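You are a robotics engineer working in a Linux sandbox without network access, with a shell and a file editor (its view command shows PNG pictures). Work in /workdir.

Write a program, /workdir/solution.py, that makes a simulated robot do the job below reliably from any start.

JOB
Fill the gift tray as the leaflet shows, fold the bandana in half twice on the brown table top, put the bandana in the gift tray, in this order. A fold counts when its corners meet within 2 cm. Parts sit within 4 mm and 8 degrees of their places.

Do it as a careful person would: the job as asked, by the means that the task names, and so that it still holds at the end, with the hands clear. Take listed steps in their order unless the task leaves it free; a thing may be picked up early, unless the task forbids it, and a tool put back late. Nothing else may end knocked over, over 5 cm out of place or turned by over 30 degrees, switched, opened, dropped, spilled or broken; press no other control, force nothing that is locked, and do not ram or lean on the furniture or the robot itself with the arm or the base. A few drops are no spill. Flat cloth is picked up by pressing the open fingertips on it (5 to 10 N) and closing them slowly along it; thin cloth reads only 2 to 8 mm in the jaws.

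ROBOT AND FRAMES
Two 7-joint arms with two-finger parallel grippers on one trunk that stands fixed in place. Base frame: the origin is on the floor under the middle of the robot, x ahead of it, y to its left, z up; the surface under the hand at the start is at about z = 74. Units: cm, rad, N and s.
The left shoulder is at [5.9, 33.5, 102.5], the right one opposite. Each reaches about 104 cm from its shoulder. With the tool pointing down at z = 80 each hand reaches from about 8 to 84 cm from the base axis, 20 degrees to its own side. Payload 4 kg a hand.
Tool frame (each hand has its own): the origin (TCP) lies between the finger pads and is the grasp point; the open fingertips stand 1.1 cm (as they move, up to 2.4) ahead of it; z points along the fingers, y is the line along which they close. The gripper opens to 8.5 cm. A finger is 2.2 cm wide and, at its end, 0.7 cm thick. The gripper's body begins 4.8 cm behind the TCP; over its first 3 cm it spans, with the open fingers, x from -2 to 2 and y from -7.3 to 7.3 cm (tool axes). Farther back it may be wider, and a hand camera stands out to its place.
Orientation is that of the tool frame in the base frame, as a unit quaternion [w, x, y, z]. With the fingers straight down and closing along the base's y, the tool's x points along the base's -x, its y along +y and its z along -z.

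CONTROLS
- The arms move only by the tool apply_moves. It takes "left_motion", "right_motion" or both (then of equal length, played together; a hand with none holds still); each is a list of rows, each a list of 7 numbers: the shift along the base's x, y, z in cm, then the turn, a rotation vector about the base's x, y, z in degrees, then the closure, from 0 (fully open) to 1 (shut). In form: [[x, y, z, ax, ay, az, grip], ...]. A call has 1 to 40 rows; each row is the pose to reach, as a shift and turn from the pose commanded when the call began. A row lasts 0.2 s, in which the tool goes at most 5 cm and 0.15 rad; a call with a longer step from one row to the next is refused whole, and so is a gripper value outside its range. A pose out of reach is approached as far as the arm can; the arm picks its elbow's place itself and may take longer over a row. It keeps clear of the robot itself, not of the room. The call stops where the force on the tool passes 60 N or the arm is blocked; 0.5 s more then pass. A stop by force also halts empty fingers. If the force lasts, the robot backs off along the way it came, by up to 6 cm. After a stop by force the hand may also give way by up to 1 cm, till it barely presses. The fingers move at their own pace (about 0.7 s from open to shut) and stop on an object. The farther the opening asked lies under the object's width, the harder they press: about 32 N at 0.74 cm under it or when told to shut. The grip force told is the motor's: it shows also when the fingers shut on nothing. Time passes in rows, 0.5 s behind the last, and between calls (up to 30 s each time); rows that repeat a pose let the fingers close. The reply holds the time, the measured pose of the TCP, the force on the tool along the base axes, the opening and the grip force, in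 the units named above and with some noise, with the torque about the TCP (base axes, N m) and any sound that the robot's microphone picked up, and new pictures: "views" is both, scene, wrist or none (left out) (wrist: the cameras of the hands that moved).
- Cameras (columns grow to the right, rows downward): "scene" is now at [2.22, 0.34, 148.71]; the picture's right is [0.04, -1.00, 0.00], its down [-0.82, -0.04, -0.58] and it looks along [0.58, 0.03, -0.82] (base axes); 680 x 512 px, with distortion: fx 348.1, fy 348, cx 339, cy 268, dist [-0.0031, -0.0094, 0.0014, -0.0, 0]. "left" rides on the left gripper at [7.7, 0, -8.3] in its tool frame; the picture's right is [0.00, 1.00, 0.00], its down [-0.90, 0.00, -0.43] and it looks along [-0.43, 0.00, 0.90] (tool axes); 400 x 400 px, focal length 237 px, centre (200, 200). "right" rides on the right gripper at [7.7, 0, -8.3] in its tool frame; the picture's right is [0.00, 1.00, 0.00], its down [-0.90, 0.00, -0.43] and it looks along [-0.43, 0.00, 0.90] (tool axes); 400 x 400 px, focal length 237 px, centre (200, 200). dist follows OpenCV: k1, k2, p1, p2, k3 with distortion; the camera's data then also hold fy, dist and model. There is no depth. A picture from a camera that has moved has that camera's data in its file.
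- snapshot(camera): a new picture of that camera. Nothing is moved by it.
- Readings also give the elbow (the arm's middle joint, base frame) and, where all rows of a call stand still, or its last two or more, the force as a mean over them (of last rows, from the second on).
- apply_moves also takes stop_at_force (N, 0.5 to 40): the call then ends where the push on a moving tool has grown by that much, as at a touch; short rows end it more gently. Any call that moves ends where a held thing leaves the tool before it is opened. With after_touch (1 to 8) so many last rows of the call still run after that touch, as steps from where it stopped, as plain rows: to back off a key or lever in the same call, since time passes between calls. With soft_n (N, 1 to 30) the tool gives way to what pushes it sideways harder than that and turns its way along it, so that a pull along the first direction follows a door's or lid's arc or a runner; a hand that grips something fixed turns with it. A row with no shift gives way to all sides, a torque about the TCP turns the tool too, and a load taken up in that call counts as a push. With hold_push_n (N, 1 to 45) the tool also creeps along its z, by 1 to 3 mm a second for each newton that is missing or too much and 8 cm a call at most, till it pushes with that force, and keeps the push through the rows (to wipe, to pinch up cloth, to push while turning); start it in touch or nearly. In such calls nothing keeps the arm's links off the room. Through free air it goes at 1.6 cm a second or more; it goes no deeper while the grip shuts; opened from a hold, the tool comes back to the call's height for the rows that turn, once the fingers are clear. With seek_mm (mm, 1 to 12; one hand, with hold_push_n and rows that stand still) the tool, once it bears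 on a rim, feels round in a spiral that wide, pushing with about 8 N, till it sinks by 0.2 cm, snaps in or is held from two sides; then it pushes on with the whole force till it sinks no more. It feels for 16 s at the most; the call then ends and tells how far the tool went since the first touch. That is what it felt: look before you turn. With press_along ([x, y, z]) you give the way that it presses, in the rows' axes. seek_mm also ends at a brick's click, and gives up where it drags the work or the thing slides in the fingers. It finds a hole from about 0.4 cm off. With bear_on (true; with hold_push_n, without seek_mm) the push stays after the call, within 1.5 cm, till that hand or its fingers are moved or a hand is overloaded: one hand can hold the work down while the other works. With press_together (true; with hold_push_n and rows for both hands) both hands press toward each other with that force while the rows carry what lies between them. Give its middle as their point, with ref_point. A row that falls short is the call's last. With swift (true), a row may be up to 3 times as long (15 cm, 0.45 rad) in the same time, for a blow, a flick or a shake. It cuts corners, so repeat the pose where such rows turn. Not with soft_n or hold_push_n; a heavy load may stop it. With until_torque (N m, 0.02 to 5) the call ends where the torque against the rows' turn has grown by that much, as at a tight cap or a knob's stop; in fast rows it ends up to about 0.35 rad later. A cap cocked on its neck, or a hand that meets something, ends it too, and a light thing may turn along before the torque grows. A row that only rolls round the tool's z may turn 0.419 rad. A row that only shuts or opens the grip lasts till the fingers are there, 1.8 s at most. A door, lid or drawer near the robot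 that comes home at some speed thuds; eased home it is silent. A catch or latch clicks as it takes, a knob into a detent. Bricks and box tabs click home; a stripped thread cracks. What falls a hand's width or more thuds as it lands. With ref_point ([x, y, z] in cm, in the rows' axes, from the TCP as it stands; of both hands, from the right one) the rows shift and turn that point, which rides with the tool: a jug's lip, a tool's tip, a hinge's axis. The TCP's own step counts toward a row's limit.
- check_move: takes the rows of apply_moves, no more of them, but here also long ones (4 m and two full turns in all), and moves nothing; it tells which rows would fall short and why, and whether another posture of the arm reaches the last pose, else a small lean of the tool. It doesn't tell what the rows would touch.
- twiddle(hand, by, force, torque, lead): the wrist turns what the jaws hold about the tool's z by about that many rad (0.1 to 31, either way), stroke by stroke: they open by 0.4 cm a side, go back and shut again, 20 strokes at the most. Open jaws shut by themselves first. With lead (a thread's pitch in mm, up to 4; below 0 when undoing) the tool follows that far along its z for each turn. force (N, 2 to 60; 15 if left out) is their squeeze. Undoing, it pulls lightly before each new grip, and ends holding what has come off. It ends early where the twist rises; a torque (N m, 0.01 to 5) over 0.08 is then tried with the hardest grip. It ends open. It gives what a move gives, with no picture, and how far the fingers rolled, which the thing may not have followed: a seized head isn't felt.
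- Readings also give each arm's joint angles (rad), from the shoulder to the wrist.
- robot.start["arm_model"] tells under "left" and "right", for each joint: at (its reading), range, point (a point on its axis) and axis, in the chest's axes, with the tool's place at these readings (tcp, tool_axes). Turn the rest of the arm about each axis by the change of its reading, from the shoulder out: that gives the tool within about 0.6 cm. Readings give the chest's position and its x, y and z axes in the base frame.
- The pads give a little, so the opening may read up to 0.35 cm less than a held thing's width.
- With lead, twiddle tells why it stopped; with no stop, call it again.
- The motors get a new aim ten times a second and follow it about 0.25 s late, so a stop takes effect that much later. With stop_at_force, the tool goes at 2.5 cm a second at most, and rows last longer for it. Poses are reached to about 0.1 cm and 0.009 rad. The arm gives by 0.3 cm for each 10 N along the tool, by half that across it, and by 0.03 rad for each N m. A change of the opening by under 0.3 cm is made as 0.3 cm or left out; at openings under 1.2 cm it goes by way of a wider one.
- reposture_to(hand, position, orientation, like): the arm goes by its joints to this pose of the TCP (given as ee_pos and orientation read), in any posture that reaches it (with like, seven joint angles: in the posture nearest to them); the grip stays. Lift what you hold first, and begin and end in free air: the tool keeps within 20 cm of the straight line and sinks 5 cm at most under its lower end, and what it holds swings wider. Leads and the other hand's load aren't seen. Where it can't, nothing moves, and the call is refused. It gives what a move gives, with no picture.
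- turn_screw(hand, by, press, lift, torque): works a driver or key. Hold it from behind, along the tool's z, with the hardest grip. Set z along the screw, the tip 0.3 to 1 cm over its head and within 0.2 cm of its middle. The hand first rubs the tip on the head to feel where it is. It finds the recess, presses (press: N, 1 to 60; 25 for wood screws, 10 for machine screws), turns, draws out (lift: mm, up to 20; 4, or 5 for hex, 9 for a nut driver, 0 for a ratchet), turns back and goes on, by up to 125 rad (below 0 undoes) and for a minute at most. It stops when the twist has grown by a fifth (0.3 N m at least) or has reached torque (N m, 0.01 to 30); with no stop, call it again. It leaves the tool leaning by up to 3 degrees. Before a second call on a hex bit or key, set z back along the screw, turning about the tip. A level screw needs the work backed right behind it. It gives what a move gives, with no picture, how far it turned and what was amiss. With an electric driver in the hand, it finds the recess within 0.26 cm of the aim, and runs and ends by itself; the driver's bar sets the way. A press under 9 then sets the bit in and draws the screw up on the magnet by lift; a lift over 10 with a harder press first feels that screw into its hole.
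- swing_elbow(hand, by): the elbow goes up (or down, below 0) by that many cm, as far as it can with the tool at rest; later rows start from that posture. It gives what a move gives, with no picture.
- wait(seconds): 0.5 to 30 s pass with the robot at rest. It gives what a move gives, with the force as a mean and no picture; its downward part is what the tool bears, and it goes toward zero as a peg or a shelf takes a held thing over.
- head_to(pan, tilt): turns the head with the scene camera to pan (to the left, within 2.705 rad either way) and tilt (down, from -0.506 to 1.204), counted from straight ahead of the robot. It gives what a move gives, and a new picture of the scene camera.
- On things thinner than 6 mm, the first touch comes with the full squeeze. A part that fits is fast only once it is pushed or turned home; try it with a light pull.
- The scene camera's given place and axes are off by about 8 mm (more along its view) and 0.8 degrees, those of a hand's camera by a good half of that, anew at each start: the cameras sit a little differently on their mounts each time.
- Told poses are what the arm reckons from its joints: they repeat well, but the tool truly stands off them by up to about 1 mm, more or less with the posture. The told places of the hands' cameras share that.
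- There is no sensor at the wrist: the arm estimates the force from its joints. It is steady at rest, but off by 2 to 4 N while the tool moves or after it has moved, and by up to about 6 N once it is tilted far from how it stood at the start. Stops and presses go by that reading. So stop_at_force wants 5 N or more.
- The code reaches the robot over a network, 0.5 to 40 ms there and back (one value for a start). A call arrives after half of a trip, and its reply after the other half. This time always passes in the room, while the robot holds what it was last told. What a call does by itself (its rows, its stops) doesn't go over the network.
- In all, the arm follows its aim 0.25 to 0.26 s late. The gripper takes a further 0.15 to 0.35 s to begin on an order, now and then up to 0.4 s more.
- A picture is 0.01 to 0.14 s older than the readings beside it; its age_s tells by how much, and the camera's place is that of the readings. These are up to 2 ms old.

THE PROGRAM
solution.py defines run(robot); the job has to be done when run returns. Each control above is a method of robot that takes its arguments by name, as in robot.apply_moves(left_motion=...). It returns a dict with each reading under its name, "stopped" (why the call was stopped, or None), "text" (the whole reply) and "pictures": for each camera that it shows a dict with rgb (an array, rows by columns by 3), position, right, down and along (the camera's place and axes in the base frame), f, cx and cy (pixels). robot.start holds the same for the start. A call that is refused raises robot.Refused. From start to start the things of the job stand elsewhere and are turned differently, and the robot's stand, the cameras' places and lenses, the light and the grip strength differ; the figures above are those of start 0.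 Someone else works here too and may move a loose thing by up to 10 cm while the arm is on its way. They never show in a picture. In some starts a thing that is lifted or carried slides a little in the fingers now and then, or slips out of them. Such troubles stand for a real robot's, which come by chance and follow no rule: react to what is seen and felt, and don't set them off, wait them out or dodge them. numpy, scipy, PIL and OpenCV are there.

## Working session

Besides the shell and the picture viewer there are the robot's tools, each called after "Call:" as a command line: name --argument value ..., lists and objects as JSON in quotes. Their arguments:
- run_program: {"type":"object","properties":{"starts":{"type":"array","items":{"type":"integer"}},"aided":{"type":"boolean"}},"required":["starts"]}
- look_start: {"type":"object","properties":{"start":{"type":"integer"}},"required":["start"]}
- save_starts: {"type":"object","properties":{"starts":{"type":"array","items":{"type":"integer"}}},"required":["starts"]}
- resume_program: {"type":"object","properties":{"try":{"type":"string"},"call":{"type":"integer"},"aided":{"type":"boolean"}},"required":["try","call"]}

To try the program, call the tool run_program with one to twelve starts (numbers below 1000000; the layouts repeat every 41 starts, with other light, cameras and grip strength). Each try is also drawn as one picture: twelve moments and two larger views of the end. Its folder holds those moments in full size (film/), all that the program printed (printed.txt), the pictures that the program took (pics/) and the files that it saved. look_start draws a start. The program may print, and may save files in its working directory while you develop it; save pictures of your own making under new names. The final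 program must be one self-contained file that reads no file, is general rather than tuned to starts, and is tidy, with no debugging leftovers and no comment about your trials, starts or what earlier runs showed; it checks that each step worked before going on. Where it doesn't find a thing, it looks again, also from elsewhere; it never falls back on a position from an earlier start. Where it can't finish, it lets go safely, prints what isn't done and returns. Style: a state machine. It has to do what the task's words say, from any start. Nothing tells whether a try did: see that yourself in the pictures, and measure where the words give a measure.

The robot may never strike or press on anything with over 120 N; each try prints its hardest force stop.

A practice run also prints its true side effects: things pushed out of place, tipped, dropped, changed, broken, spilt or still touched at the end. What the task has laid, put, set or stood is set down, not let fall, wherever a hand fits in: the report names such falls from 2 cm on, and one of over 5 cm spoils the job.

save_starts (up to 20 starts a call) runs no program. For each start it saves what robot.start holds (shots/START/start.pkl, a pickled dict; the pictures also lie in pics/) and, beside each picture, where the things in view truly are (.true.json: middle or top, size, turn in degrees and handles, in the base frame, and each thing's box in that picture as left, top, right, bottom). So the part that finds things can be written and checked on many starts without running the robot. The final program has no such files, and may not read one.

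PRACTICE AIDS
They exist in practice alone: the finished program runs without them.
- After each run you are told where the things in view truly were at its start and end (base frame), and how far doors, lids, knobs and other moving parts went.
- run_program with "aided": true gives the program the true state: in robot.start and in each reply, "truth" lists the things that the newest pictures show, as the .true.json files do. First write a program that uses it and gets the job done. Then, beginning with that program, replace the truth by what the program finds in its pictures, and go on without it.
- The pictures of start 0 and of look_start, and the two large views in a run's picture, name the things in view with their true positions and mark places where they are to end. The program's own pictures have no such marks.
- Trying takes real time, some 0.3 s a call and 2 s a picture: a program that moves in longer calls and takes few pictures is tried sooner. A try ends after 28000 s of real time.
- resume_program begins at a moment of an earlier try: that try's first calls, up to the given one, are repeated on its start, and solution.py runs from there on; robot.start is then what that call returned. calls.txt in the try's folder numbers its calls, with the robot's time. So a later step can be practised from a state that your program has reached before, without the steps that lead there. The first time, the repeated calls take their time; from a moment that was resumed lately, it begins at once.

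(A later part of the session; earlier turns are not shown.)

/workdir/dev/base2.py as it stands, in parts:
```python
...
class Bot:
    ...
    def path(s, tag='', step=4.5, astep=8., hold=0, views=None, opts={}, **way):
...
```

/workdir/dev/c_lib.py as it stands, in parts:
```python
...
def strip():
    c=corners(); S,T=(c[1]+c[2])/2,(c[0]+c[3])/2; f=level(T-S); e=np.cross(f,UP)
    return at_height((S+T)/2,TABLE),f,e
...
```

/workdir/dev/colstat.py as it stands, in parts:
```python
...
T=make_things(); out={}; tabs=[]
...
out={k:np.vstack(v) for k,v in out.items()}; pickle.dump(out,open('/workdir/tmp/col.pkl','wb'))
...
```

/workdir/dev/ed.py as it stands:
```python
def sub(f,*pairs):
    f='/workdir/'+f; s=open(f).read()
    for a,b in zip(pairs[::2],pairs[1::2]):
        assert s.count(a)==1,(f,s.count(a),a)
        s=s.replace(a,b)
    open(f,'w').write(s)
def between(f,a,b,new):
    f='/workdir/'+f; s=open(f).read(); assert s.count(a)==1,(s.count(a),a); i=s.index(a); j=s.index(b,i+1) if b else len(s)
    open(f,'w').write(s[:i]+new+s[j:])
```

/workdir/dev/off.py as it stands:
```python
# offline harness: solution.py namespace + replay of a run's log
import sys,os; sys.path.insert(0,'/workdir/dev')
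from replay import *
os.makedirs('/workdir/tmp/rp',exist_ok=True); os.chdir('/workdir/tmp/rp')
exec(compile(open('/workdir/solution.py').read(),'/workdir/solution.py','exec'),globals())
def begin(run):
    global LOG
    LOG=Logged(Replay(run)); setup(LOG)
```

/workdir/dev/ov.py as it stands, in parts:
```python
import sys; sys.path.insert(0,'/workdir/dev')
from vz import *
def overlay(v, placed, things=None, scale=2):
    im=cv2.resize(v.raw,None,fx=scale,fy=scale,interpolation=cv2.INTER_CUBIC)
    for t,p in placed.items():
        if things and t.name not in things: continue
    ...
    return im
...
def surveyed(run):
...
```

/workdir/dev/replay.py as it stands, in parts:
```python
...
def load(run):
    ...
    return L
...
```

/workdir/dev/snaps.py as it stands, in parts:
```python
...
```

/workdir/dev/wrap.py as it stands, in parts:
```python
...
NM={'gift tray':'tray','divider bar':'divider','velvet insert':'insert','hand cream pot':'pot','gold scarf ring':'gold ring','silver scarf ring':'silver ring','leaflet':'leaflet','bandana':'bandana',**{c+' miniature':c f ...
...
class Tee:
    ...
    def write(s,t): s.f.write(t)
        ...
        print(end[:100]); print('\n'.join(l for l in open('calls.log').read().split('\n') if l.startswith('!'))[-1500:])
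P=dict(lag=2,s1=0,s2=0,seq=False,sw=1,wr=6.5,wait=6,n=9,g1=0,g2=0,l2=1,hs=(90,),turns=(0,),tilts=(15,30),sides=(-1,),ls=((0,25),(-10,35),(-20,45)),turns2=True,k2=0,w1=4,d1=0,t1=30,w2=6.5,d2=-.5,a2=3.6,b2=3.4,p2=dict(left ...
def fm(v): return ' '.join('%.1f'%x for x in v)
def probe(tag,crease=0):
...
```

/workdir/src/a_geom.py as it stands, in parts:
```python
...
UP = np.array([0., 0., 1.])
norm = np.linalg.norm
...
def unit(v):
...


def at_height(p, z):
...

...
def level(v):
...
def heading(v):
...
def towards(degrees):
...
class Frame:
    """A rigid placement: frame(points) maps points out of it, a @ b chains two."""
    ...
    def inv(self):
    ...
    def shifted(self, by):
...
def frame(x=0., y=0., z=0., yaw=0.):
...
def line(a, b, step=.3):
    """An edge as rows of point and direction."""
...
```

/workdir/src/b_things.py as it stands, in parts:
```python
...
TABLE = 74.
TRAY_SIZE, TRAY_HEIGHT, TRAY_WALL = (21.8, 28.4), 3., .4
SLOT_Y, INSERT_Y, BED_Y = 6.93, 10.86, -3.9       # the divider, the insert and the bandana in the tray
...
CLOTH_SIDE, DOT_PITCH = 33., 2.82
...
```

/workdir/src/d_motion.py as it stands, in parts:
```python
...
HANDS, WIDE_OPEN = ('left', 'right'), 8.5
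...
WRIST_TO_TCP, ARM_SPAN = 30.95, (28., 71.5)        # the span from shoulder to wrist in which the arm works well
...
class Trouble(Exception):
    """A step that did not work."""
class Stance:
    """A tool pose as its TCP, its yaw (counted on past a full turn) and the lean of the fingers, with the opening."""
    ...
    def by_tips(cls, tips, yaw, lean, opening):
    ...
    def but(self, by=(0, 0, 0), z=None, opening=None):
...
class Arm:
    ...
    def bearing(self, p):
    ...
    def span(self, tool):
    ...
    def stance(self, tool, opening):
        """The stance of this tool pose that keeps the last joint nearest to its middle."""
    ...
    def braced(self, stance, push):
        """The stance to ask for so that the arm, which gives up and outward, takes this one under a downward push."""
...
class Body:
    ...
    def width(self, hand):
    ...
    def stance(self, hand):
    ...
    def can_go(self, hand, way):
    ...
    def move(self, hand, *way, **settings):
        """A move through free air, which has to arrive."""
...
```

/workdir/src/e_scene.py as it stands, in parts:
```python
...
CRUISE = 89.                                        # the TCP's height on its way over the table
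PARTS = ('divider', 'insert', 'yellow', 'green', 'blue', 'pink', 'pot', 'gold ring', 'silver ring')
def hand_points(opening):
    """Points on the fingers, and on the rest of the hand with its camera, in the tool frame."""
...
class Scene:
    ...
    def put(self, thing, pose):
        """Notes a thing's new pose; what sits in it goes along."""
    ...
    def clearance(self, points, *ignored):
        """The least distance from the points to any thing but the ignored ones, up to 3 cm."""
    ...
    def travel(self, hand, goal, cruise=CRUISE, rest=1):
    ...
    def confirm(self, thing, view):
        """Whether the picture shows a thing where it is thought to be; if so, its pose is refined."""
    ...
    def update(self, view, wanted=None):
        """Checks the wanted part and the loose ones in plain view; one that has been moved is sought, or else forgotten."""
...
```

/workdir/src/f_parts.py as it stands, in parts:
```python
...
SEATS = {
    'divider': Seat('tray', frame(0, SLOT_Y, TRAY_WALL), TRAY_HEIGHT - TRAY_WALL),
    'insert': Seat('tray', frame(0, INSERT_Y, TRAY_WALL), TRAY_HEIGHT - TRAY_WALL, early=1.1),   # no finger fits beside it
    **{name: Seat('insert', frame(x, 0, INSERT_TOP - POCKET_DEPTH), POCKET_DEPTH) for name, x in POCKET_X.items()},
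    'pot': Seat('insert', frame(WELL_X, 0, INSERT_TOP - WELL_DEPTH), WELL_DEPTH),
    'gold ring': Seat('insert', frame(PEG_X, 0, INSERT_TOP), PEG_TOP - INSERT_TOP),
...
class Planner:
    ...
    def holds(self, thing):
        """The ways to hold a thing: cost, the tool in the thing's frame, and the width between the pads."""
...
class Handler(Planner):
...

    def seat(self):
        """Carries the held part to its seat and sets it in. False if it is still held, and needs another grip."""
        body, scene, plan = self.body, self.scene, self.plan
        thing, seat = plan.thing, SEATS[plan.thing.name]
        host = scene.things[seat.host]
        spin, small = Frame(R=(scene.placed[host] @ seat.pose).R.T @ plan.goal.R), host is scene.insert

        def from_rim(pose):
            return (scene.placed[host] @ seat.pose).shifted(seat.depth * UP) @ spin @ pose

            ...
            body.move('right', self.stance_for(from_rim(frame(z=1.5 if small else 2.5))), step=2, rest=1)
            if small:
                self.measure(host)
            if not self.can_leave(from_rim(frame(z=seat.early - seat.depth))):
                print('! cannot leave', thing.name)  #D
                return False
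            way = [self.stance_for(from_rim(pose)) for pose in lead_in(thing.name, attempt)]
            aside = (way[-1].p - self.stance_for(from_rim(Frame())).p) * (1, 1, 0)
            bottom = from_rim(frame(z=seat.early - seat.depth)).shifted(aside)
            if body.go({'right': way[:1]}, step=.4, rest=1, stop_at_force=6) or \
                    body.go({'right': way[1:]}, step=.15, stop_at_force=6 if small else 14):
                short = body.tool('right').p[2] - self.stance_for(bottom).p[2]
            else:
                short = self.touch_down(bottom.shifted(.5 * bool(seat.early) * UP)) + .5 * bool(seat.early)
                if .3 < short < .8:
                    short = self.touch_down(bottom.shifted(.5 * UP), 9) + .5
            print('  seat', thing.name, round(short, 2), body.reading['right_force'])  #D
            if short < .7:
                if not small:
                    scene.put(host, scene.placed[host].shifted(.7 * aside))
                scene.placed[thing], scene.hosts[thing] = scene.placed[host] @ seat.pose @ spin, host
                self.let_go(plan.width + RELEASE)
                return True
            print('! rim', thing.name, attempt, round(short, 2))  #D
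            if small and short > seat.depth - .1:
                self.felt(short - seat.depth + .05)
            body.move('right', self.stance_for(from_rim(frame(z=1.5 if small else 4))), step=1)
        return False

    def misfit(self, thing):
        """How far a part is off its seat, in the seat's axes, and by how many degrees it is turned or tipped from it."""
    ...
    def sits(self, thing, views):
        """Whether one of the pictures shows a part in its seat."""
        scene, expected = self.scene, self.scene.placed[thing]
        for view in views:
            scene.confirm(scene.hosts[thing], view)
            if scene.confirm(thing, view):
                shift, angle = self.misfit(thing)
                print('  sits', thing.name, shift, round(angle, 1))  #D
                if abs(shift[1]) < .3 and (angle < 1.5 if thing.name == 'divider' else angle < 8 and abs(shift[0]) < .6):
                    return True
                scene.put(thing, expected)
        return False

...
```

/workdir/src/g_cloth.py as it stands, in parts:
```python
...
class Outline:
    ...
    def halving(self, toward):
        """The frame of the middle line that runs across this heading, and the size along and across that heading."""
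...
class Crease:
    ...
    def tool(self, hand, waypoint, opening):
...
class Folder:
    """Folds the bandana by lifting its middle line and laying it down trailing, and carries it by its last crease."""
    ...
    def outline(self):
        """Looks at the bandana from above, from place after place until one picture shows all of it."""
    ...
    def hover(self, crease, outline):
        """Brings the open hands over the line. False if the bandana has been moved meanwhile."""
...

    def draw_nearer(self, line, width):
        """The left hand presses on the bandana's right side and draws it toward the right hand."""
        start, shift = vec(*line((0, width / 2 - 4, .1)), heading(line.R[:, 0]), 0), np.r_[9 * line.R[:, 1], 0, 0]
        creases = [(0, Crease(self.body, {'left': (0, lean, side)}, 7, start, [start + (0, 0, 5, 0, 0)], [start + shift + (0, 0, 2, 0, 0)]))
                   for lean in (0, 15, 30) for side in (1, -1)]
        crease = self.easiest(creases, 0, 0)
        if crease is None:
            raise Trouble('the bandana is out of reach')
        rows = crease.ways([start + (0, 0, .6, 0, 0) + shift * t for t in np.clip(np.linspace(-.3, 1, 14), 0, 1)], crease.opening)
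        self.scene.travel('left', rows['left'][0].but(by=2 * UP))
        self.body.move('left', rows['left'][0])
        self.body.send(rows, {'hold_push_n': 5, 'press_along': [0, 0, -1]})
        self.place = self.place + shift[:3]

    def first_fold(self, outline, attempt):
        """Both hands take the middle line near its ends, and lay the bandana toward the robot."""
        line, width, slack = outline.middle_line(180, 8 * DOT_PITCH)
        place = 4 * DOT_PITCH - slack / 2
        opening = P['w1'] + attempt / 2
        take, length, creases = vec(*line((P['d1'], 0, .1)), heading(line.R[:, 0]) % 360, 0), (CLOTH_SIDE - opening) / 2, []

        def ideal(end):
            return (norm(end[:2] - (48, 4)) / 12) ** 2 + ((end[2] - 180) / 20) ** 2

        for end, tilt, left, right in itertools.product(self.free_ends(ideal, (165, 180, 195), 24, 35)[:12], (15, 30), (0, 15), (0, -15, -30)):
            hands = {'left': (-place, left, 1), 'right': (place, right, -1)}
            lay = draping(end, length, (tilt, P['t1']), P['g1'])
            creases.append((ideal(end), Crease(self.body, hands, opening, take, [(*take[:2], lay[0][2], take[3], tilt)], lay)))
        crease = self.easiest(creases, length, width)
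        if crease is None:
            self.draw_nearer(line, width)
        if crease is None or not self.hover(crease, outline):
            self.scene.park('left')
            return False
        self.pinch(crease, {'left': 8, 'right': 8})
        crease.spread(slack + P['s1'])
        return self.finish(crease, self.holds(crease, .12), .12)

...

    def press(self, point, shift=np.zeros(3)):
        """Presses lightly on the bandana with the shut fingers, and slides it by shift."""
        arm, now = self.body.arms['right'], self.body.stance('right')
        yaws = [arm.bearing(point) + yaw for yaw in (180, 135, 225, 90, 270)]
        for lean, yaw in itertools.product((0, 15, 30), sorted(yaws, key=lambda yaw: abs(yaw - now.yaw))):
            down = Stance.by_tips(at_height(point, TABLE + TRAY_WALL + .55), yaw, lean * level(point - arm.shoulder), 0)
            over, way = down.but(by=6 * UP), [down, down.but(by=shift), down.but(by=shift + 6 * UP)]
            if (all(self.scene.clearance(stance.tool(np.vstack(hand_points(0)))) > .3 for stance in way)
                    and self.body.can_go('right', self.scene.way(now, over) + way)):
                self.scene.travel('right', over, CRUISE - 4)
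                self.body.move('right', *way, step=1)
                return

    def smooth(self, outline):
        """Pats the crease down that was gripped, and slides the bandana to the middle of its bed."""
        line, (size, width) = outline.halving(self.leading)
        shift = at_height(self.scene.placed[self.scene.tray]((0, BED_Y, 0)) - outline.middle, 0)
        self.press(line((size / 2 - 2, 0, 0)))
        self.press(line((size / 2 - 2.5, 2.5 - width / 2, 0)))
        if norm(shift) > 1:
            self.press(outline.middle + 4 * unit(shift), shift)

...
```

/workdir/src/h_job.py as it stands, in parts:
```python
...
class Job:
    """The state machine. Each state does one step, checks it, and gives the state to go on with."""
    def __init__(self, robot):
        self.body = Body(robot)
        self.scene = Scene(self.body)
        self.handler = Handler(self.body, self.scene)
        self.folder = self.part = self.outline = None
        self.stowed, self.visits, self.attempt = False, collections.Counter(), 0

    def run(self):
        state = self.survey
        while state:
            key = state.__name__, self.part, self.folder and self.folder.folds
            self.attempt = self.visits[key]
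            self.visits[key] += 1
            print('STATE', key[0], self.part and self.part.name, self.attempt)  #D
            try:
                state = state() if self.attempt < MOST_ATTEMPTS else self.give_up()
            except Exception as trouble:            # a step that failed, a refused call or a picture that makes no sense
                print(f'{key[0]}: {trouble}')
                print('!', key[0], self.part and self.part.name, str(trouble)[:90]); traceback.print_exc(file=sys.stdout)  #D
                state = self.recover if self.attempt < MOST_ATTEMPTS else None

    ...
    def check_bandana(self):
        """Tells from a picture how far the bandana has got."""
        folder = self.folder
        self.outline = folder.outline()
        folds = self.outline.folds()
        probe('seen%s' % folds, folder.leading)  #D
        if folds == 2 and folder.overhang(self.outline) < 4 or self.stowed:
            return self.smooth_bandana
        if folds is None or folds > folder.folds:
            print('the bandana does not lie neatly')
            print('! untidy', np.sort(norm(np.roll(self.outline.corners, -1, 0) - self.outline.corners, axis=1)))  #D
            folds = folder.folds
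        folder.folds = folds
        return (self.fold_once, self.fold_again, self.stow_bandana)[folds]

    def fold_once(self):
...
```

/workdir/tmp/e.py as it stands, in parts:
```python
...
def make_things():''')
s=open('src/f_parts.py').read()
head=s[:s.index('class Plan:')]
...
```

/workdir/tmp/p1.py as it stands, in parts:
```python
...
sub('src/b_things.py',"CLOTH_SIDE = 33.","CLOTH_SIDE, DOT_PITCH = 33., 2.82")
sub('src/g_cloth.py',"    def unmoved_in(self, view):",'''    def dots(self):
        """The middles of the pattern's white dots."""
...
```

View /workdir/tmp/m.png

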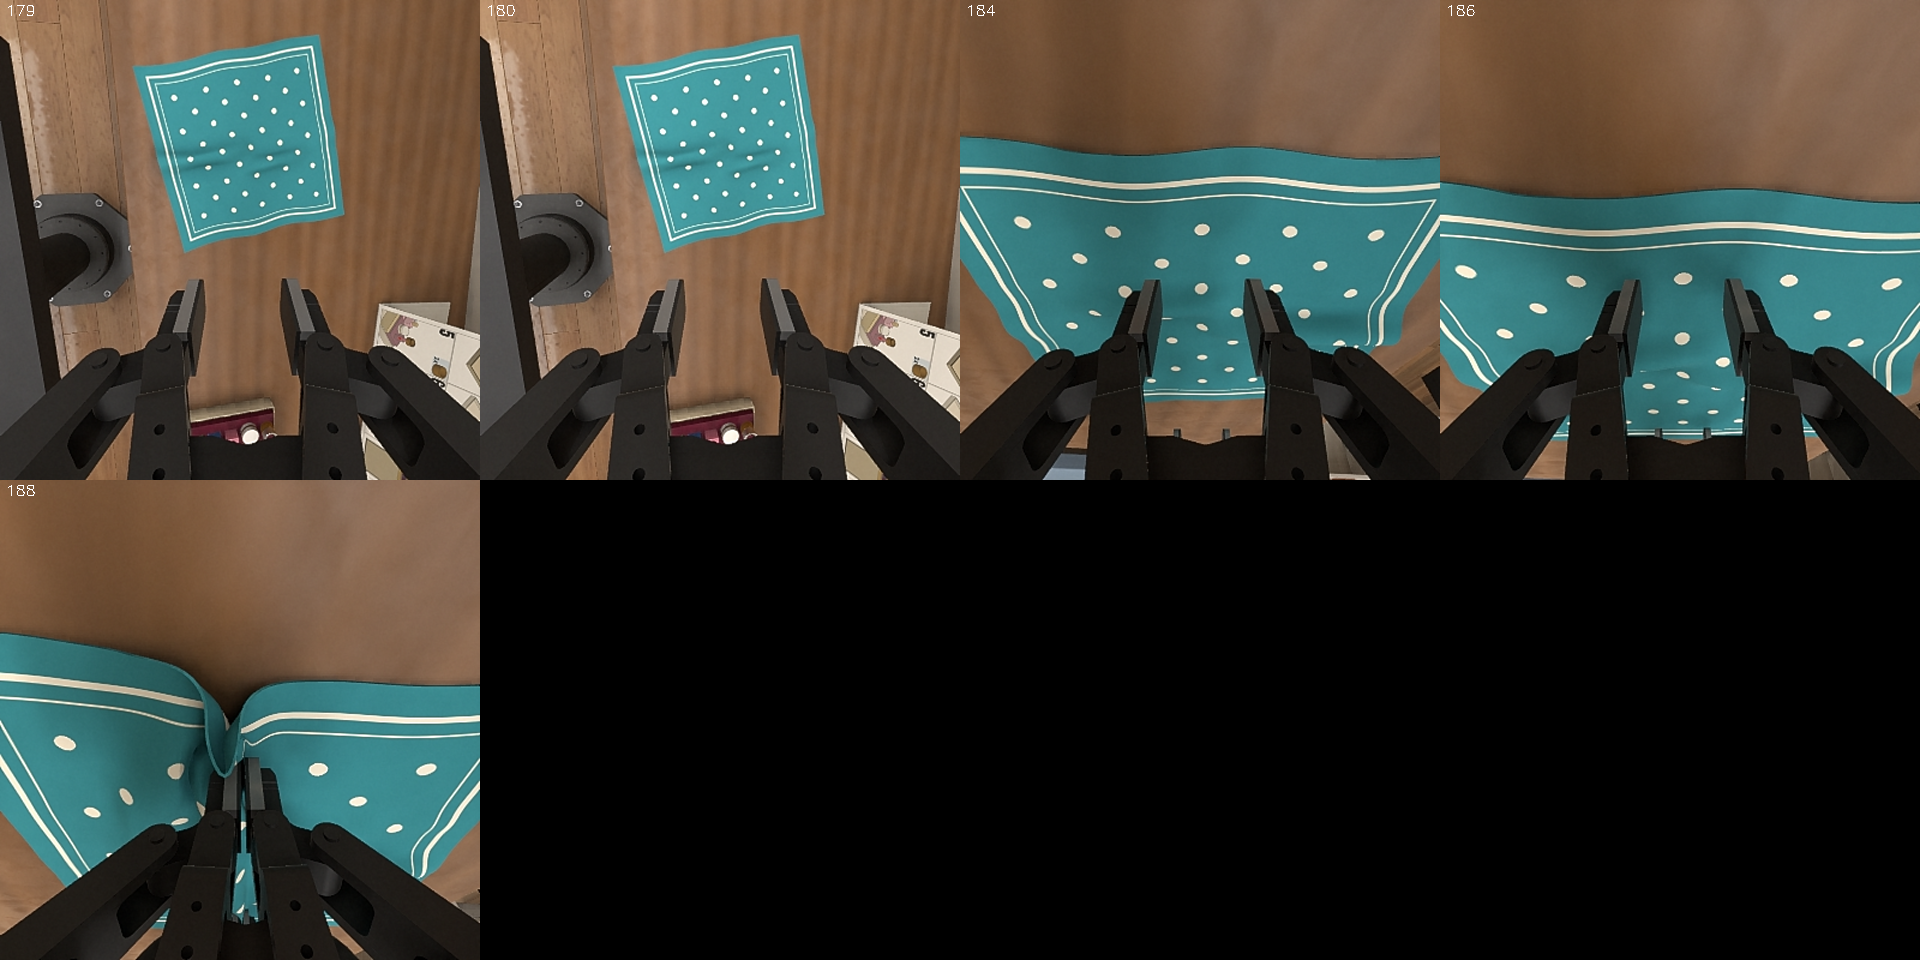

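```bash
cd /workdir; cat > tmp/t1.py <<'E'
import sys; sys.path.insert(0,'/workdir/dev')
from off import *
for run in ('085_start6','085_start2'):
    L=load(run); T={}; last=None; lc=None
    for i,(n,k,r) in enumerate(L):
        for t in r.get('truth',[]):
            if 'top' not in t: T[t['name']]=t
        if 'velvet insert' in T and 'gift tray' in T:
            a,b=T['velvet insert'],T['gift tray']; e=frame(*b['centre'],b['yaw']).inv(a['centre']); s='%.2f %.2f tray %s %s'%(e[0],e[1]-INSERT_Y,b['centre'][:2],b['yaw'])
            if s!=last and abs(e[1]-INSERT_Y)<1: print(i,s,r.get('right_ee_pos')); last=s
        if 'bandana' in T:
            c=T['bandana']; s=(c['top_z'],np.round(c['centre'][:2]).tolist())
            if s!=lc and run[-1]=='2': print('  cloth',i,s,np.round(norm(np.roll(c['own_corners'],1,0)-np.array(c['own_corners']),axis=1),1)); lc=s
E
python tmp/t1.py; sed -n 253,262p runs/085_start6/calls.log | cut -c1-200;  sed -n 239,252p runs/085_start6/calls.log | cut -c1-200
```

```text
55 -0.09 0.14 tray [46.9, -36.8] -1.0 [47.1, -25.58, 91.37]
57 -0.09 -0.06 tray [46.9, -36.8] -1.0 [47.12, -25.71, 83.84]
58 0.01 0.14 tray [46.9, -36.8] -1.0 [47.15, -25.44, 82.6]
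59 0.01 0.04 tray [46.9, -36.5] -1.0 [47.15, -25.34, 80.49]
60 0.01 0.14 tray [46.9, -36.5] -1.0 [47.12, -25.26, 79.83]
61 0.11 0.04 tray [46.9, -36.5] -1.0 [47.22, -25.3, 79.82]
92 0.01 0.04 tray [47.0, -36.5] -1.0 [42.05, -25.54, 80.96]
124 0.11 0.04 tray [47.0, -36.5] -1.0 [48.49, -25.73, 81.07]
140 0.21 0.05 tray [47.0, -36.5] -1.0 [52.19, -25.68, 80.86]
156 0.31 0.05 tray [47.0, -36.5] -1.0 [55.83, -25.67, 80.83]
172 0.41 0.05 tray [47.0, -36.5] -1.0 [55.99, -25.68, 82.32]
  cloth 0 (76.0, [62.0, 34.0]) [33.  31.7 32.6 33.1]
43 0.08 -0.04 tray [58.1, -38.3] 36.0 [51.78, -29.56, 91.57]
45 -0.01 0.02 tray [58.1, -38.3] 36.0 [51.76, -29.51, 84.04]
58 0.02 -0.12 tray [58.1, -38.3] 36.0 [51.77, -29.59, 91.8]
60 0.08 -0.04 tray [58.1, -38.3] 36.0 [51.78, -29.53, 84.18]
61 0.09 0.32 tray [58.1, -38.3] 36.0 [51.55, -29.09, 83.03]
62 -0.09 0.08 tray [58.0, -38.0] 36.0 [51.53, -29.25, 80.92]
63 -0.03 0.16 tray [58.0, -38.0] 36.0 [51.54, -29.11, 80.24]
78 0.05 0.10 tray [58.0, -38.0] 36.0 [44.91, -34.03, 81.98]
  cloth 199 (75.4, [63.0, 31.0]) [32.8 32.9 32.9 33.4]
  cloth 208 (75.4, [67.0, 24.0]) [32.8 32.8 33.4 33.4]
  cloth 209 (75.3, [67.0, 24.0]) [32.8 32.8 33.4 33.4]
  cloth 217 (75.4, [68.0, 19.0]) [32.8 32.9 33.1 33.3]
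  cloth 226 (75.3, [72.0, 12.0]) [32.8 32.9 33.5 33.3]
126 apply t236.9 r313  r[6] [ 48.43 -25.67  88.06] F[-0.4, 0.7, 0.0] w2.72 g0.1 q[ 0.3  0.9 -0. ] 
STATE check_part pink 0
127 snaps t0.0 r314 camera=right 
  confirm insert 210 0.88 [0.11 0.02 0.  ]
  confirm pink 58 1.0 [ 0.05 -0.04  0.  ]
  sits pink [ 0.05 -0.04 -0.  ] 3.1
STATE next_part pink 0
STATE take_part pot 0
  plan pot 1.1 [0.   0.   4.21] lean [ 0. -0.] [0.13 0.  ] yaw 203 209
128 apply t240.8 r319  r[10] [58.    2.47 85.14] F[-0.2, -0.3, -1.2] w4.85 g0.1 q[ 0.2  1.2 -0.1] 
STATE seat_part pink 0
118 apply t227.1 r300  r[10] [ 48.25 -25.5   86.66] F[1.0, -0.2, -0.5] w1.6 g17.9 q[ 0.3  0.8 -0. ] 
119 snaps t0.0 r301 camera=right 
  held 32 0.86 [-0.07 -0.05 -0.01] [-0.11  0.21 -0.03]
  host 139 0.91 [0.04 0.01 0.01] [ 0.   -0.01 -0.09]
120 apply t228.3 r302  r[3] [ 48.38 -25.65  84.3 ] F[0.6, 0.5, 0.4] w1.6 g17.9 q[0.3 0.8 0. ] 
121 snaps t0.0 r303 camera=right 
  held 35 0.95 [ 0.   -0.05 -0.  ] [-0.11  0.15 -0.02]
  host 127 0.89 [-0.01 -0.02  0.01] [ 0.   -0.01  0.04]
122 apply t229.8 r305 stop_at_force=6 r[4] [ 48.39 -25.66  83.15] F[0.6, 0.4, 0.1] w1.6 g17.1 q[0.3 0.7 0. ] 
123 apply t231.7 r307 stop_at_force=6 r[7] [ 48.42 -25.64  82.22] F[-0.8, 0.8, 0.3] w1.6 g17.9 q[0.3 0.7 0. ] 
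124 apply t234.0 r310 stop_at_force=6 r[7] [ 48.49 -25.73  81.07] F[0.8, -0.3, 1.2] w1.6 g17.4 q[0.3 0.7 0. ] stopped in row 7 (right hand): the force on the tool changed by as much as was asked; the 
  seat pink -0.08 [0.8, -0.3, 1.2]
125 apply t235.1 r311  r[1] [ 48.49 -25.73  81.07] F[1.3, -0.2, -0.1] w2.72 g0.1 q[0.3 0.7 0. ] 
```

```bash
cd /workdir; python dev/snaps.py 085_start2 4 1.1 186:240; grep -n 'crease\|dots\|hold_push' runs/085_start2/calls.log | cut -c1-200
```

```text
422:  dots 40 [ 0.2   0.09  0.2  -1.05] [32.45 31.69]
425:! crease 0.2 [ 0  0 -1] [  66.49   22.87 -158.48] [  69.79   14.49 -158.48]
428:199 apply t340.4 r452 hold_push_n=5 press_along=[0, 0, -1] l[14] [68.25 18.72 75.78] F[-0.5, 0.5, -0.4] w7.04 g0.1 q[-0.3  1.   0.8] stopped in row 11 (left hand): the arm was blocked (arm near th
439:  dots 41 [-0.14 -0.23 -0.1  -0.31] [32.26 32.19]
442:! crease 0.5 [ 0 15 -1] [  68.01   19.17 -158.18] [  71.36   10.82 -158.18]
445:208 apply t359.3 r494 hold_push_n=5 press_along=[0, 0, -1] l[14] [71.29 11.3  75.93] F[-0.6, 1.0, 6.2] w7.07 g2.0 q[0.  0.9 1.2] 
456:  dots 41 [-0.13 -0.22 -0.05  0.01] [32.5  32.33]
459:! crease 0.8 [ 0 15 -1] [  70.84   12.   -159.82] [  73.95    3.55 -159.82]
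462:217 apply t375.8 r531 hold_push_n=5 press_along=[0, 0, -1] l[14] [72.43  8.2  75.93] F[0.0, -0.3, -0.1] w7.04 g0.3 q[-0.2  0.9  1. ] stopped in row 11 (left hand): the arm was blocked (arm near th
473:  dots 41 [-0.1  -0.1  -0.12 -0.27] [32.44 32.17]
476:! crease 1.8 [ 0 30 -1] [  72.63    7.45 -159.2 ] [  75.82   -0.96 -159.2 ]
479:226 apply t393.0 r574 hold_push_n=5 press_along=[0, 0, -1] l[14] [75.56 -0.17 76.04] F[-1.2, 0.5, 6.7] w7.04 g0.9 q[-0.   0.8  1.3] 
490:  dots 41 [-0.09 -0.18 -0.07  0.01] [32.53 32.3 ]
521:  dots 41 [-0.1  -0.24 -0.07  0.01] [32.54 32.3 ]
552:  dots 41 [-0.1  -0.21 -0.07  0.01] [32.55 32.32]
```

View /workdir/tmp/m.png

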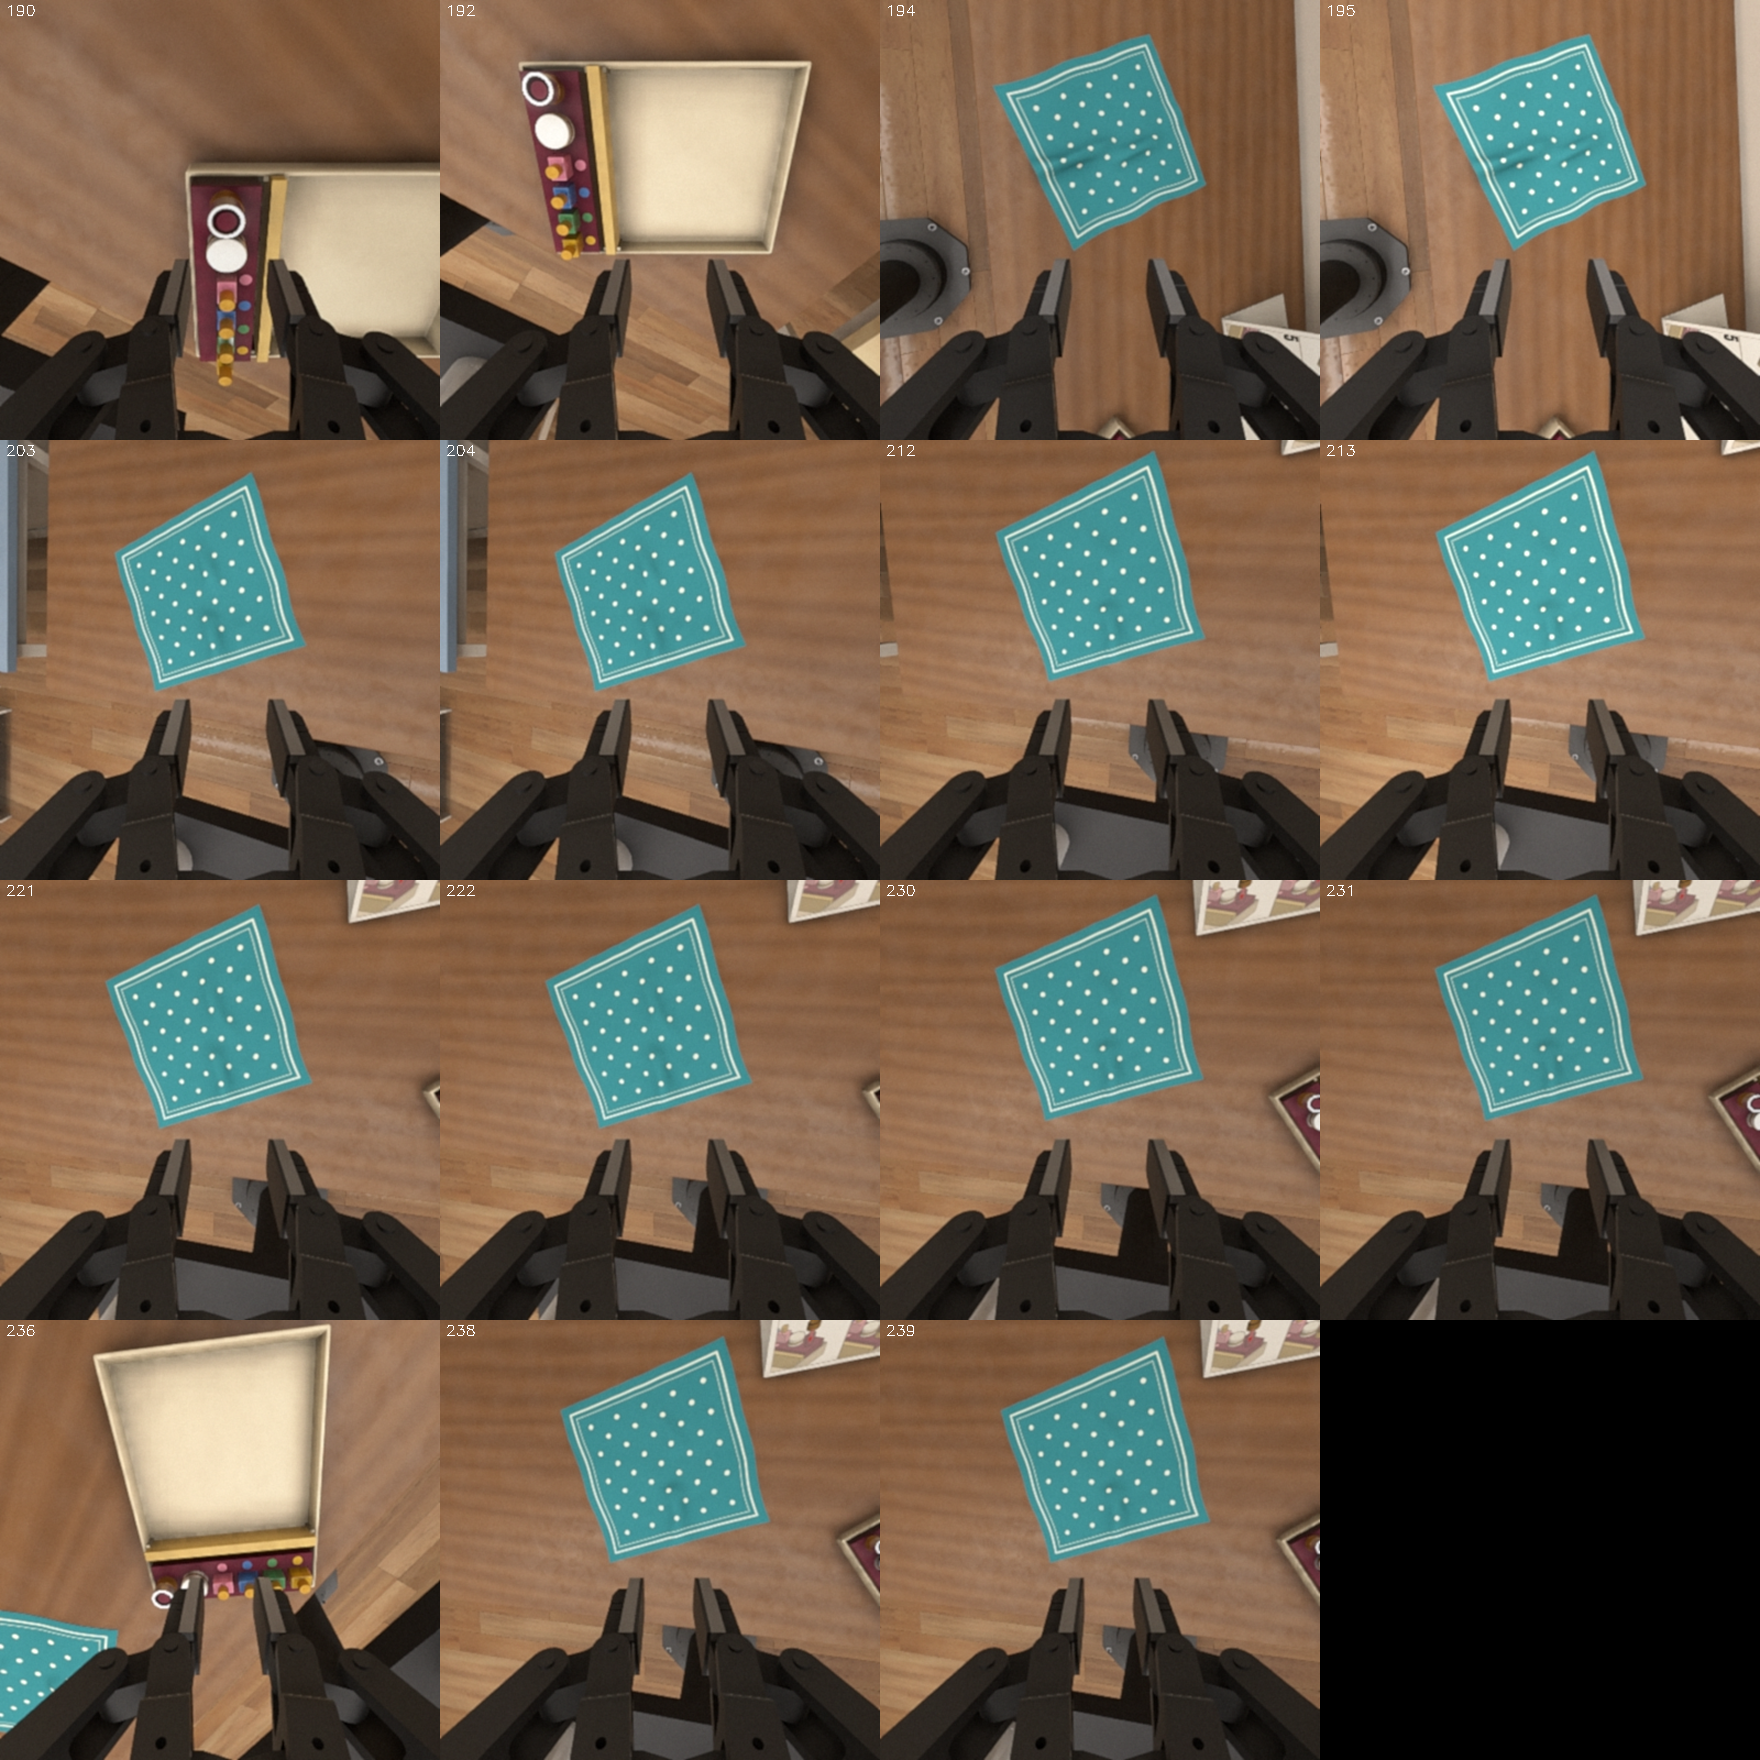

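```bash
cd /workdir; cat dev/state.py dev/replay.py dev/ed.py dev/build.sh; grep -n 'blocked' runs/085_start2/calls.txt | head -3; python - <<'E'
import sys; sys.path.insert(0,'dev')
from replay import *
L=load('085_start2'); print(L[199][2]['stopped'])
E
ls shots | wc -l; ls tmp | head -60
```

```text
import sys; sys.path.insert(0,'/workdir/dev')
from ov import *
for run in sys.argv[1:]:
    R,body,scene=surveyed(run); T={}
    for n,k,r in R.L:
        for t in r.get('truth',[]):
            if 'top' not in t: T[t['name']]=t
    st=dict(cams={n:(c.mount,c.calibrated,c.brown) for n,c in body.cameras.items()},leaflet=(scene.placed[scene.leaflet].p,scene.placed[scene.leaflet].R),truth=T,table=scene.table,cloth=scene.cloth_outline)
    pickle.dump(st,open('/workdir/tmp/state_%s.pkl'%run.split('start')[1],'wb')); print(run,T['gift tray'],T['bandana']['own_corners'])
import sys,os,pickle,cv2,numpy as np
class Done(Exception): pass
def load(run):
    L=pickle.load(open(f'/workdir/runs/{run}/log.pkl','rb'))
    for n,k,r in L:
        for p in r['pictures'].values(): p['rgb']=cv2.imdecode(p['rgb'],1)
    return L
class Replay:
    class Refused(Exception): pass
    def __init__(s,run): s.L=load(run); s.start=s.L[0][2]; s.i=0
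    def __getattr__(s,name):
        def call(**kw):
            s.i+=1
            while s.i<len(s.L) and s.L[s.i][0]!=name and name=='snapshot': s.i+=1
            if s.i>=len(s.L): raise Done()
            if s.L[s.i][0]!=name: s.i-=1
            return s.L[s.i][2]
        return call
if __name__=='__main__':
    os.makedirs('/workdir/tmp/rp',exist_ok=True); os.chdir('/workdir/tmp/rp')
    G={}; exec(compile(open('/workdir/solution.py').read(),'/workdir/solution.py','exec'),G)
    for r in sys.argv[1:]:
        G['run'](Replay(r)); print('==',r); print(''.join(l for l in open('calls.log') if not l[0].isdigit()))
def sub(f,*pairs):
    f='/workdir/'+f; s=open(f).read()
    for a,b in zip(pairs[::2],pairs[1::2]):
        assert s.count(a)==1,(f,s.count(a),a)
        s=s.replace(a,b)
    open(f,'w').write(s)
def between(f,a,b,new):
    f='/workdir/'+f; s=open(f).read(); assert s.count(a)==1,(s.count(a),a); i=s.index(a); j=s.index(b,i+1) if b else len(s)
    open(f,'w').write(s[:i]+new+s[j:])
cd /workdir; cat src/*.py dev/wrap.py "$@" > solution.py; python3 -m py_compile solution.py
stopped in row 11 (left hand): the arm was blocked (arm near the other arm); the commanded pose is now the measured one
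40
a.png
b.png
c.png
col.pkl
comp.py
e.py
k.py
leaf0.png
m.png
m1.png
m2.png
m3.png
m38.png
m39.png
m4.png
m40.png
m41.png
m42.png
m43.png
m44.png
m5.png
ov.py
ov0.png
ov1.png
ov2.png
ov3.png
ov4.png
ov5.png
ov6.png
p1.py
pin.py
queue.txt
r.py
reach.py
rp
s_0.png
s_1.png
s_2.png
s_3.png
s_4.png
s_5.png
s_6.png
s_7.png
st.py
state_17.pkl
state_2.pkl
state_25.pkl
state_3.pkl
state_9.pkl
t.py
t1.py
t2.py
x.pkl
```

```bash
cd /workdir; python - <<'E'
import sys; sys.path.insert(0,'dev')
from ed import *
f='src/g_cloth.py'
between(f,'    def draw_nearer(self','    def first_fold','''    def press(self, point, push=0., shift=np.zeros(3), spin=0.):
        """Presses the shut fingers on the bandana at a point, and slides and turns them. False if the hand can't do that."""
        arm, now, hand = self.body.arms['right'], self.body.stance('right'), np.vstack(hand_points(0))
        yaws = sorted((arm.bearing(point) + yaw for yaw in (180, 135, 225, 90, 270)), key=lambda yaw: abs(yaw - now.yaw))
        for lean, yaw in itertools.product((0, 15, 30, 45), yaws):
            down = Stance.by_tips(point, yaw, lean * level(point + shift / 2 - arm.shoulder), 0)
            down = down.but(by=(point[2] - down.tool(hand)[:, 2].min()) * UP)
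            end = Stance(down.p + shift, yaw + spin, down.lean, 0)
            over, way = down.but(by=6 * UP), [down, arm.braced(down, push), arm.braced(end, push), end, end.but(by=6 * UP)]
            if (all(self.scene.clearance(stance.tool(hand)) > .3 and arm.span(stance.tool) < ARM_SPAN[1] for stance in (down, end))
                    and self.body.can_go('right', self.scene.way(now, over) + way)):
                self.scene.travel('right', over, CRUISE - 4)
                self.body.move('right', *way, step=1)
                return True
        return False

    def draw_smooth(self, outline):
        """Draws the open bandana by its right side toward the middle of the table: it trails, and its wrinkles even out."""
        line, (_, width) = outline.halving(180)
        tow, facing, draws = width / 2 - 2.5, heading(line.R[:, 1]), []
        start = line((0, tow, .1))
        square = np.array(list(itertools.product(*[np.linspace(-width / 2, width / 2, 7)] * 2, [1])))
        for course, length in itertools.product(range(-130, -59, 5), range(7, 35, 3)):
            trailing = course + 2 * np.degrees(np.arctan(np.tan(np.radians(facing - course) / 2) * np.exp(-length / tow)))
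            shift = length * towards(course)
            end = frame(*(start + shift - tow * towards(trailing)), trailing)
            overhang = max(self.scene.table[:, 0, 0].min() - end(square)[:, 0].min(), 0)
            if self.scene.clearance(end(square)) > 2.9:
                cost = ((end.p[0] - 48) / 14) ** 2 + ((end.p[1] - 6) / 8) ** 2 + ((trailing + 90) / 12) ** 2 + overhang ** 2
                draws.append((cost, shift, trailing - facing, end.p))
        for _, shift, spin, self.place in sorted(draws, key=lambda draw: draw[0]):
            if self.press(start, 4, shift, spin):
                print('! draw', line.p[:2], round(facing), self.place[:2], round(facing + spin), self.body.stance('right').lean)  #D
                return
        raise Trouble('the bandana cannot be drawn smooth')

''')
between(f,'    def press(self, point, shift=','    def smooth(','')
sub(f,'''        self.press(line((size / 2 - 2, 0, 0)))
        self.press(line((size / 2 - 2.5, 2.5 - width / 2, 0)))
        if norm(shift) > 1:
            self.press(outline.middle + 4 * unit(shift), shift)''','''        top = TRAY_WALL + .55
        self.press(line((size / 2 - 2, 0, top)))
        self.press(line((size / 2 - 2.5, 2.5 - width / 2, top)))
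        if norm(shift) > 1:
            self.press(line((0, 0, top)) + 4 * unit(shift), shift=shift)''',
'place = 4 * DOT_PITCH - slack / 2',"place = CLOTH_SIDE / 2 - P['e1'] - slack / 2",
'''            self.draw_nearer(line, width)
        if crease is None or not self.hover(crease, outline):''','''            self.draw_smooth(outline)
        if crease is None or not self.hover(crease, outline):''')
f='src/h_job.py'
sub(f,'''        return (self.fold_once, self.fold_again, self.stow_bandana)[folds]
''','''        return (self.fold_once if self.drawn else self.draw_bandana, self.fold_again, self.stow_bandana)[folds]

    def draw_bandana(self):
        self.folder.draw_smooth(self.outline)
        self.drawn = True
        return self.check_bandana
''','self.stowed, self.visits, self.attempt = False, collections.Counter(), 0','self.drawn = self.stowed = False\n        self.visits, self.attempt = collections.Counter(), 0',
"            print('STATE', key[0], self.part and self.part.name, self.attempt)  #D\n","            print('STATE', key[0], self.part and self.part.name, self.attempt); keep_state(self, key[0])  #D\n")
f='src/f_parts.py'
sub(f,'''            bottom = from_rim(frame(z=seat.early - seat.depth)).shifted(aside)
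''','''            steer = self.steering(thing) if small else 0
            bottom = from_rim(frame(z=seat.early - seat.depth)).shifted(aside + steer)
''','''                if not small:
                    scene.put(host, scene.placed[host].shifted(.7 * aside))
''','''                scene.put(host, scene.placed[host].shifted(steer + .1 * level(bottom.p - self.arm.shoulder) if small else .7 * aside))
''','''    def seat(self):
''','''    def steering(self, thing):
        """How a small part is moved aside as it sinks: against the arm's give, and so that it takes the insert to its place."""
        tray, off = self.scene.placed[self.scene.tray], self.misfit(self.scene.insert)[0][0]
        return -tray.R[:, 0] * np.clip(off, -.25, .25) * ('ring' not in thing.name) - .1 * level(self.body.tool('right').p - self.arm.shoulder)

    def seat(self):
''','''            scene.confirm(scene.hosts[thing], view)
''','''            for host in dict.fromkeys((scene.tray, scene.hosts[thing])):
                scene.confirm(host, view)
''')
sub('dev/wrap.py',"P=dict(lag=2,","P=dict(e1=3,lag=2,","def fm(v)",'''STATES={}
def keep_state(job,name):
    sc,F=job.scene,job.folder
    if F is None: return
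    STATES[LOG.n]=dict(name=name,placed={t.name:(p.p,p.R) for t,p in sc.placed.items()},hosts={t.name:h.name for t,h in sc.hosts.items()},cams={n:(c.mount,c.calibrated,c.brown) for n,c in job.body.cameras.items()},
        scene={k:getattr(sc,k) for k in ('table','cloth_outline','cloth_middle','table_spots','home') if hasattr(sc,k)},folder=(F.place,F.leading,F.folds),job=(job.drawn,job.stowed),asked=dict(job.body.asked),truth=dict(LOG.truth)) if LOG.n not in STATES else STATES[LOG.n]
    pickle.dump(STATES,open('states.pkl','wb'))
def fm(v)''')
E
cat > dev/e_job.py <<'E'
import os,json,fcntl
def next_job():
    with open('/workdir/tmp/queue.txt','r+') as f:
        fcntl.flock(f,fcntl.LOCK_EX); L=f.read().strip().split('\n'); f.seek(0); f.truncate(); f.write('\n'.join(L[1:]))
    print('! job',L[0]); return L[0]
def setup(robot):
    global J,body,scene,RB
    if 'arm_model' not in robot.start: robot.start={**robot.start,'arm_model':pickle.load(open('/workdir/shots/0/start.pkl','rb'))['arm_model']}
    RB=robot; J=Job(robot); body,scene=J.body,J.scene
    for h in HANDS: body.asked[h]=0 if body.holds(h) else min(8.5,body.width(h))
def old(s):
    global F
    st=pickle.load(open(f'/workdir/tmp/state_{s}.pkl','rb'))
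    for n,(m,c,b) in st['cams'].items(): k=body.cameras[n]; k.mount,k.calibrated,k.brown=m,c,b
    scene.placed[scene.leaflet]=Frame(*st['leaflet']); t=st['truth']['gift tray']; scene.placed[scene.tray]=frame(*t['centre'][:2],TABLE,t['yaw'])
    scene.cloth_middle=at_height(st['cloth'][:,0].mean(0),TABLE); lp=scene.placed[scene.leaflet].p
    scene.table=cv2.convexHull(np.vstack([st['table'][:,0],lp[:2],(lp[0],scene.cloth_middle[1])]).astype(np.float32))
    for n in PARTS: h=scene.things[SEATS[n].host]; scene.placed[scene.things[n]]=scene.placed[h]@SEATS[n].pose; scene.hosts[scene.things[n]]=h
    RB.truth={**{NM.get(k,k):v for k,v in st['truth'].items()},**RB.truth}
    F=J.folder=Folder(body,scene)
def state(run,call):
    global F
    st=pickle.load(open(f'/workdir/runs/{run}/states.pkl','rb'))[call]; T=scene.things
    for n,(m,c,b) in st['cams'].items(): k=body.cameras[n]; k.mount,k.calibrated,k.brown=m,c,b
    scene.placed={T[n]:Frame(*p) for n,p in st['placed'].items()}; scene.hosts={T[a]:T[b] for a,b in st['hosts'].items()}; scene.__dict__.update(st['scene'])
    F=J.folder=Folder(body,scene); F.place,F.leading,F.folds=st['folder']; J.drawn,J.stowed=st['job']; body.asked.update(st['asked']); RB.truth={**st['truth'],**RB.truth}
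def go(first='check_bandana',until=None,**kw):
    P.update(kw)
    if until:
        def stop(): return None
        setattr(J,until,stop)
    J.survey,keep=getattr(J,first),J.survey
    J.run()
def exp(robot):
    setup(robot); exec(next_job(),globals())
E
sh dev/build.sh; python dev/state.py 085_start6 085_start2; sh dev/build.sh dev/e_job.py; grep -n 'STATE check_bandana None 0' -B3 runs/085_start2/calls.log | cut -c1-80 | head; grep -n 'STATE check_bandana None 0' -A1 runs/085_start[26]/calls.log | cut -c1-120
printf '%s\n' "old(6); go(until='fold_again')" "old(2); go(until='fold_again')" > tmp/queue.txt
```

```text
411-  confirm insert 139 0.93 [ 0.  0. -0.]
412-  confirm silver ring 51 1.0 [-0.03  0.03  0.  ]
413-  sits silver ring [-0.    0.05  0.  ] 0.0
414:STATE check_bandana None 0
runs/085_start2/calls.log:414:STATE check_bandana None 0
runs/085_start2/calls.log-415-193 apply t330.8 r436  r[14] [ 46.44  16.79 112.06] F[0.2, -0.6, 0.5] w3.72 g0.0 q[-0.4  1
--
runs/085_start6/calls.log:381:STATE check_bandana None 0
runs/085_start6/calls.log-382-178 apply t307.6 r404  r[14] [ 44.28  15.36 115.43] F[-1.1, -0.3, -0.4] w3.67 g0.0 q[-0.2 
--
runs/085_start6/calls.log:414:STATE check_bandana None 0
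runs/085_start6/calls.log-415-198 apply t351.1 r540  r[13] [60.08  4.02 98.01] F[0.1, 0.7, 0.6] w2.36 g0.1 q[ 0.   1.6 -
--
runs/085_start6/calls.log:450:STATE check_bandana None 0
runs/085_start6/calls.log-451-219 apply t396.8 r759  r[13] [51.2  14.02 98.01] F[-0.7, 1.4, -0.5] w2.45 g0.0 q[-0.1  1.6Traceback (most recent call last):
  File "/workdir/dev/state.py", line 4, in <module>
    R,body,scene=surveyed(run); T={}
                 ~~~~~~~~^^^^^
  File "/workdir/dev/ov.py", line 15, in surveyed
    with contextlib.redirect_stdout(io.StringIO()): scene.survey()
                                                    ~~~~~~~~~~~~^^
TypeError: Scene.survey() missing 1 required positional argument: 'attempt'
```

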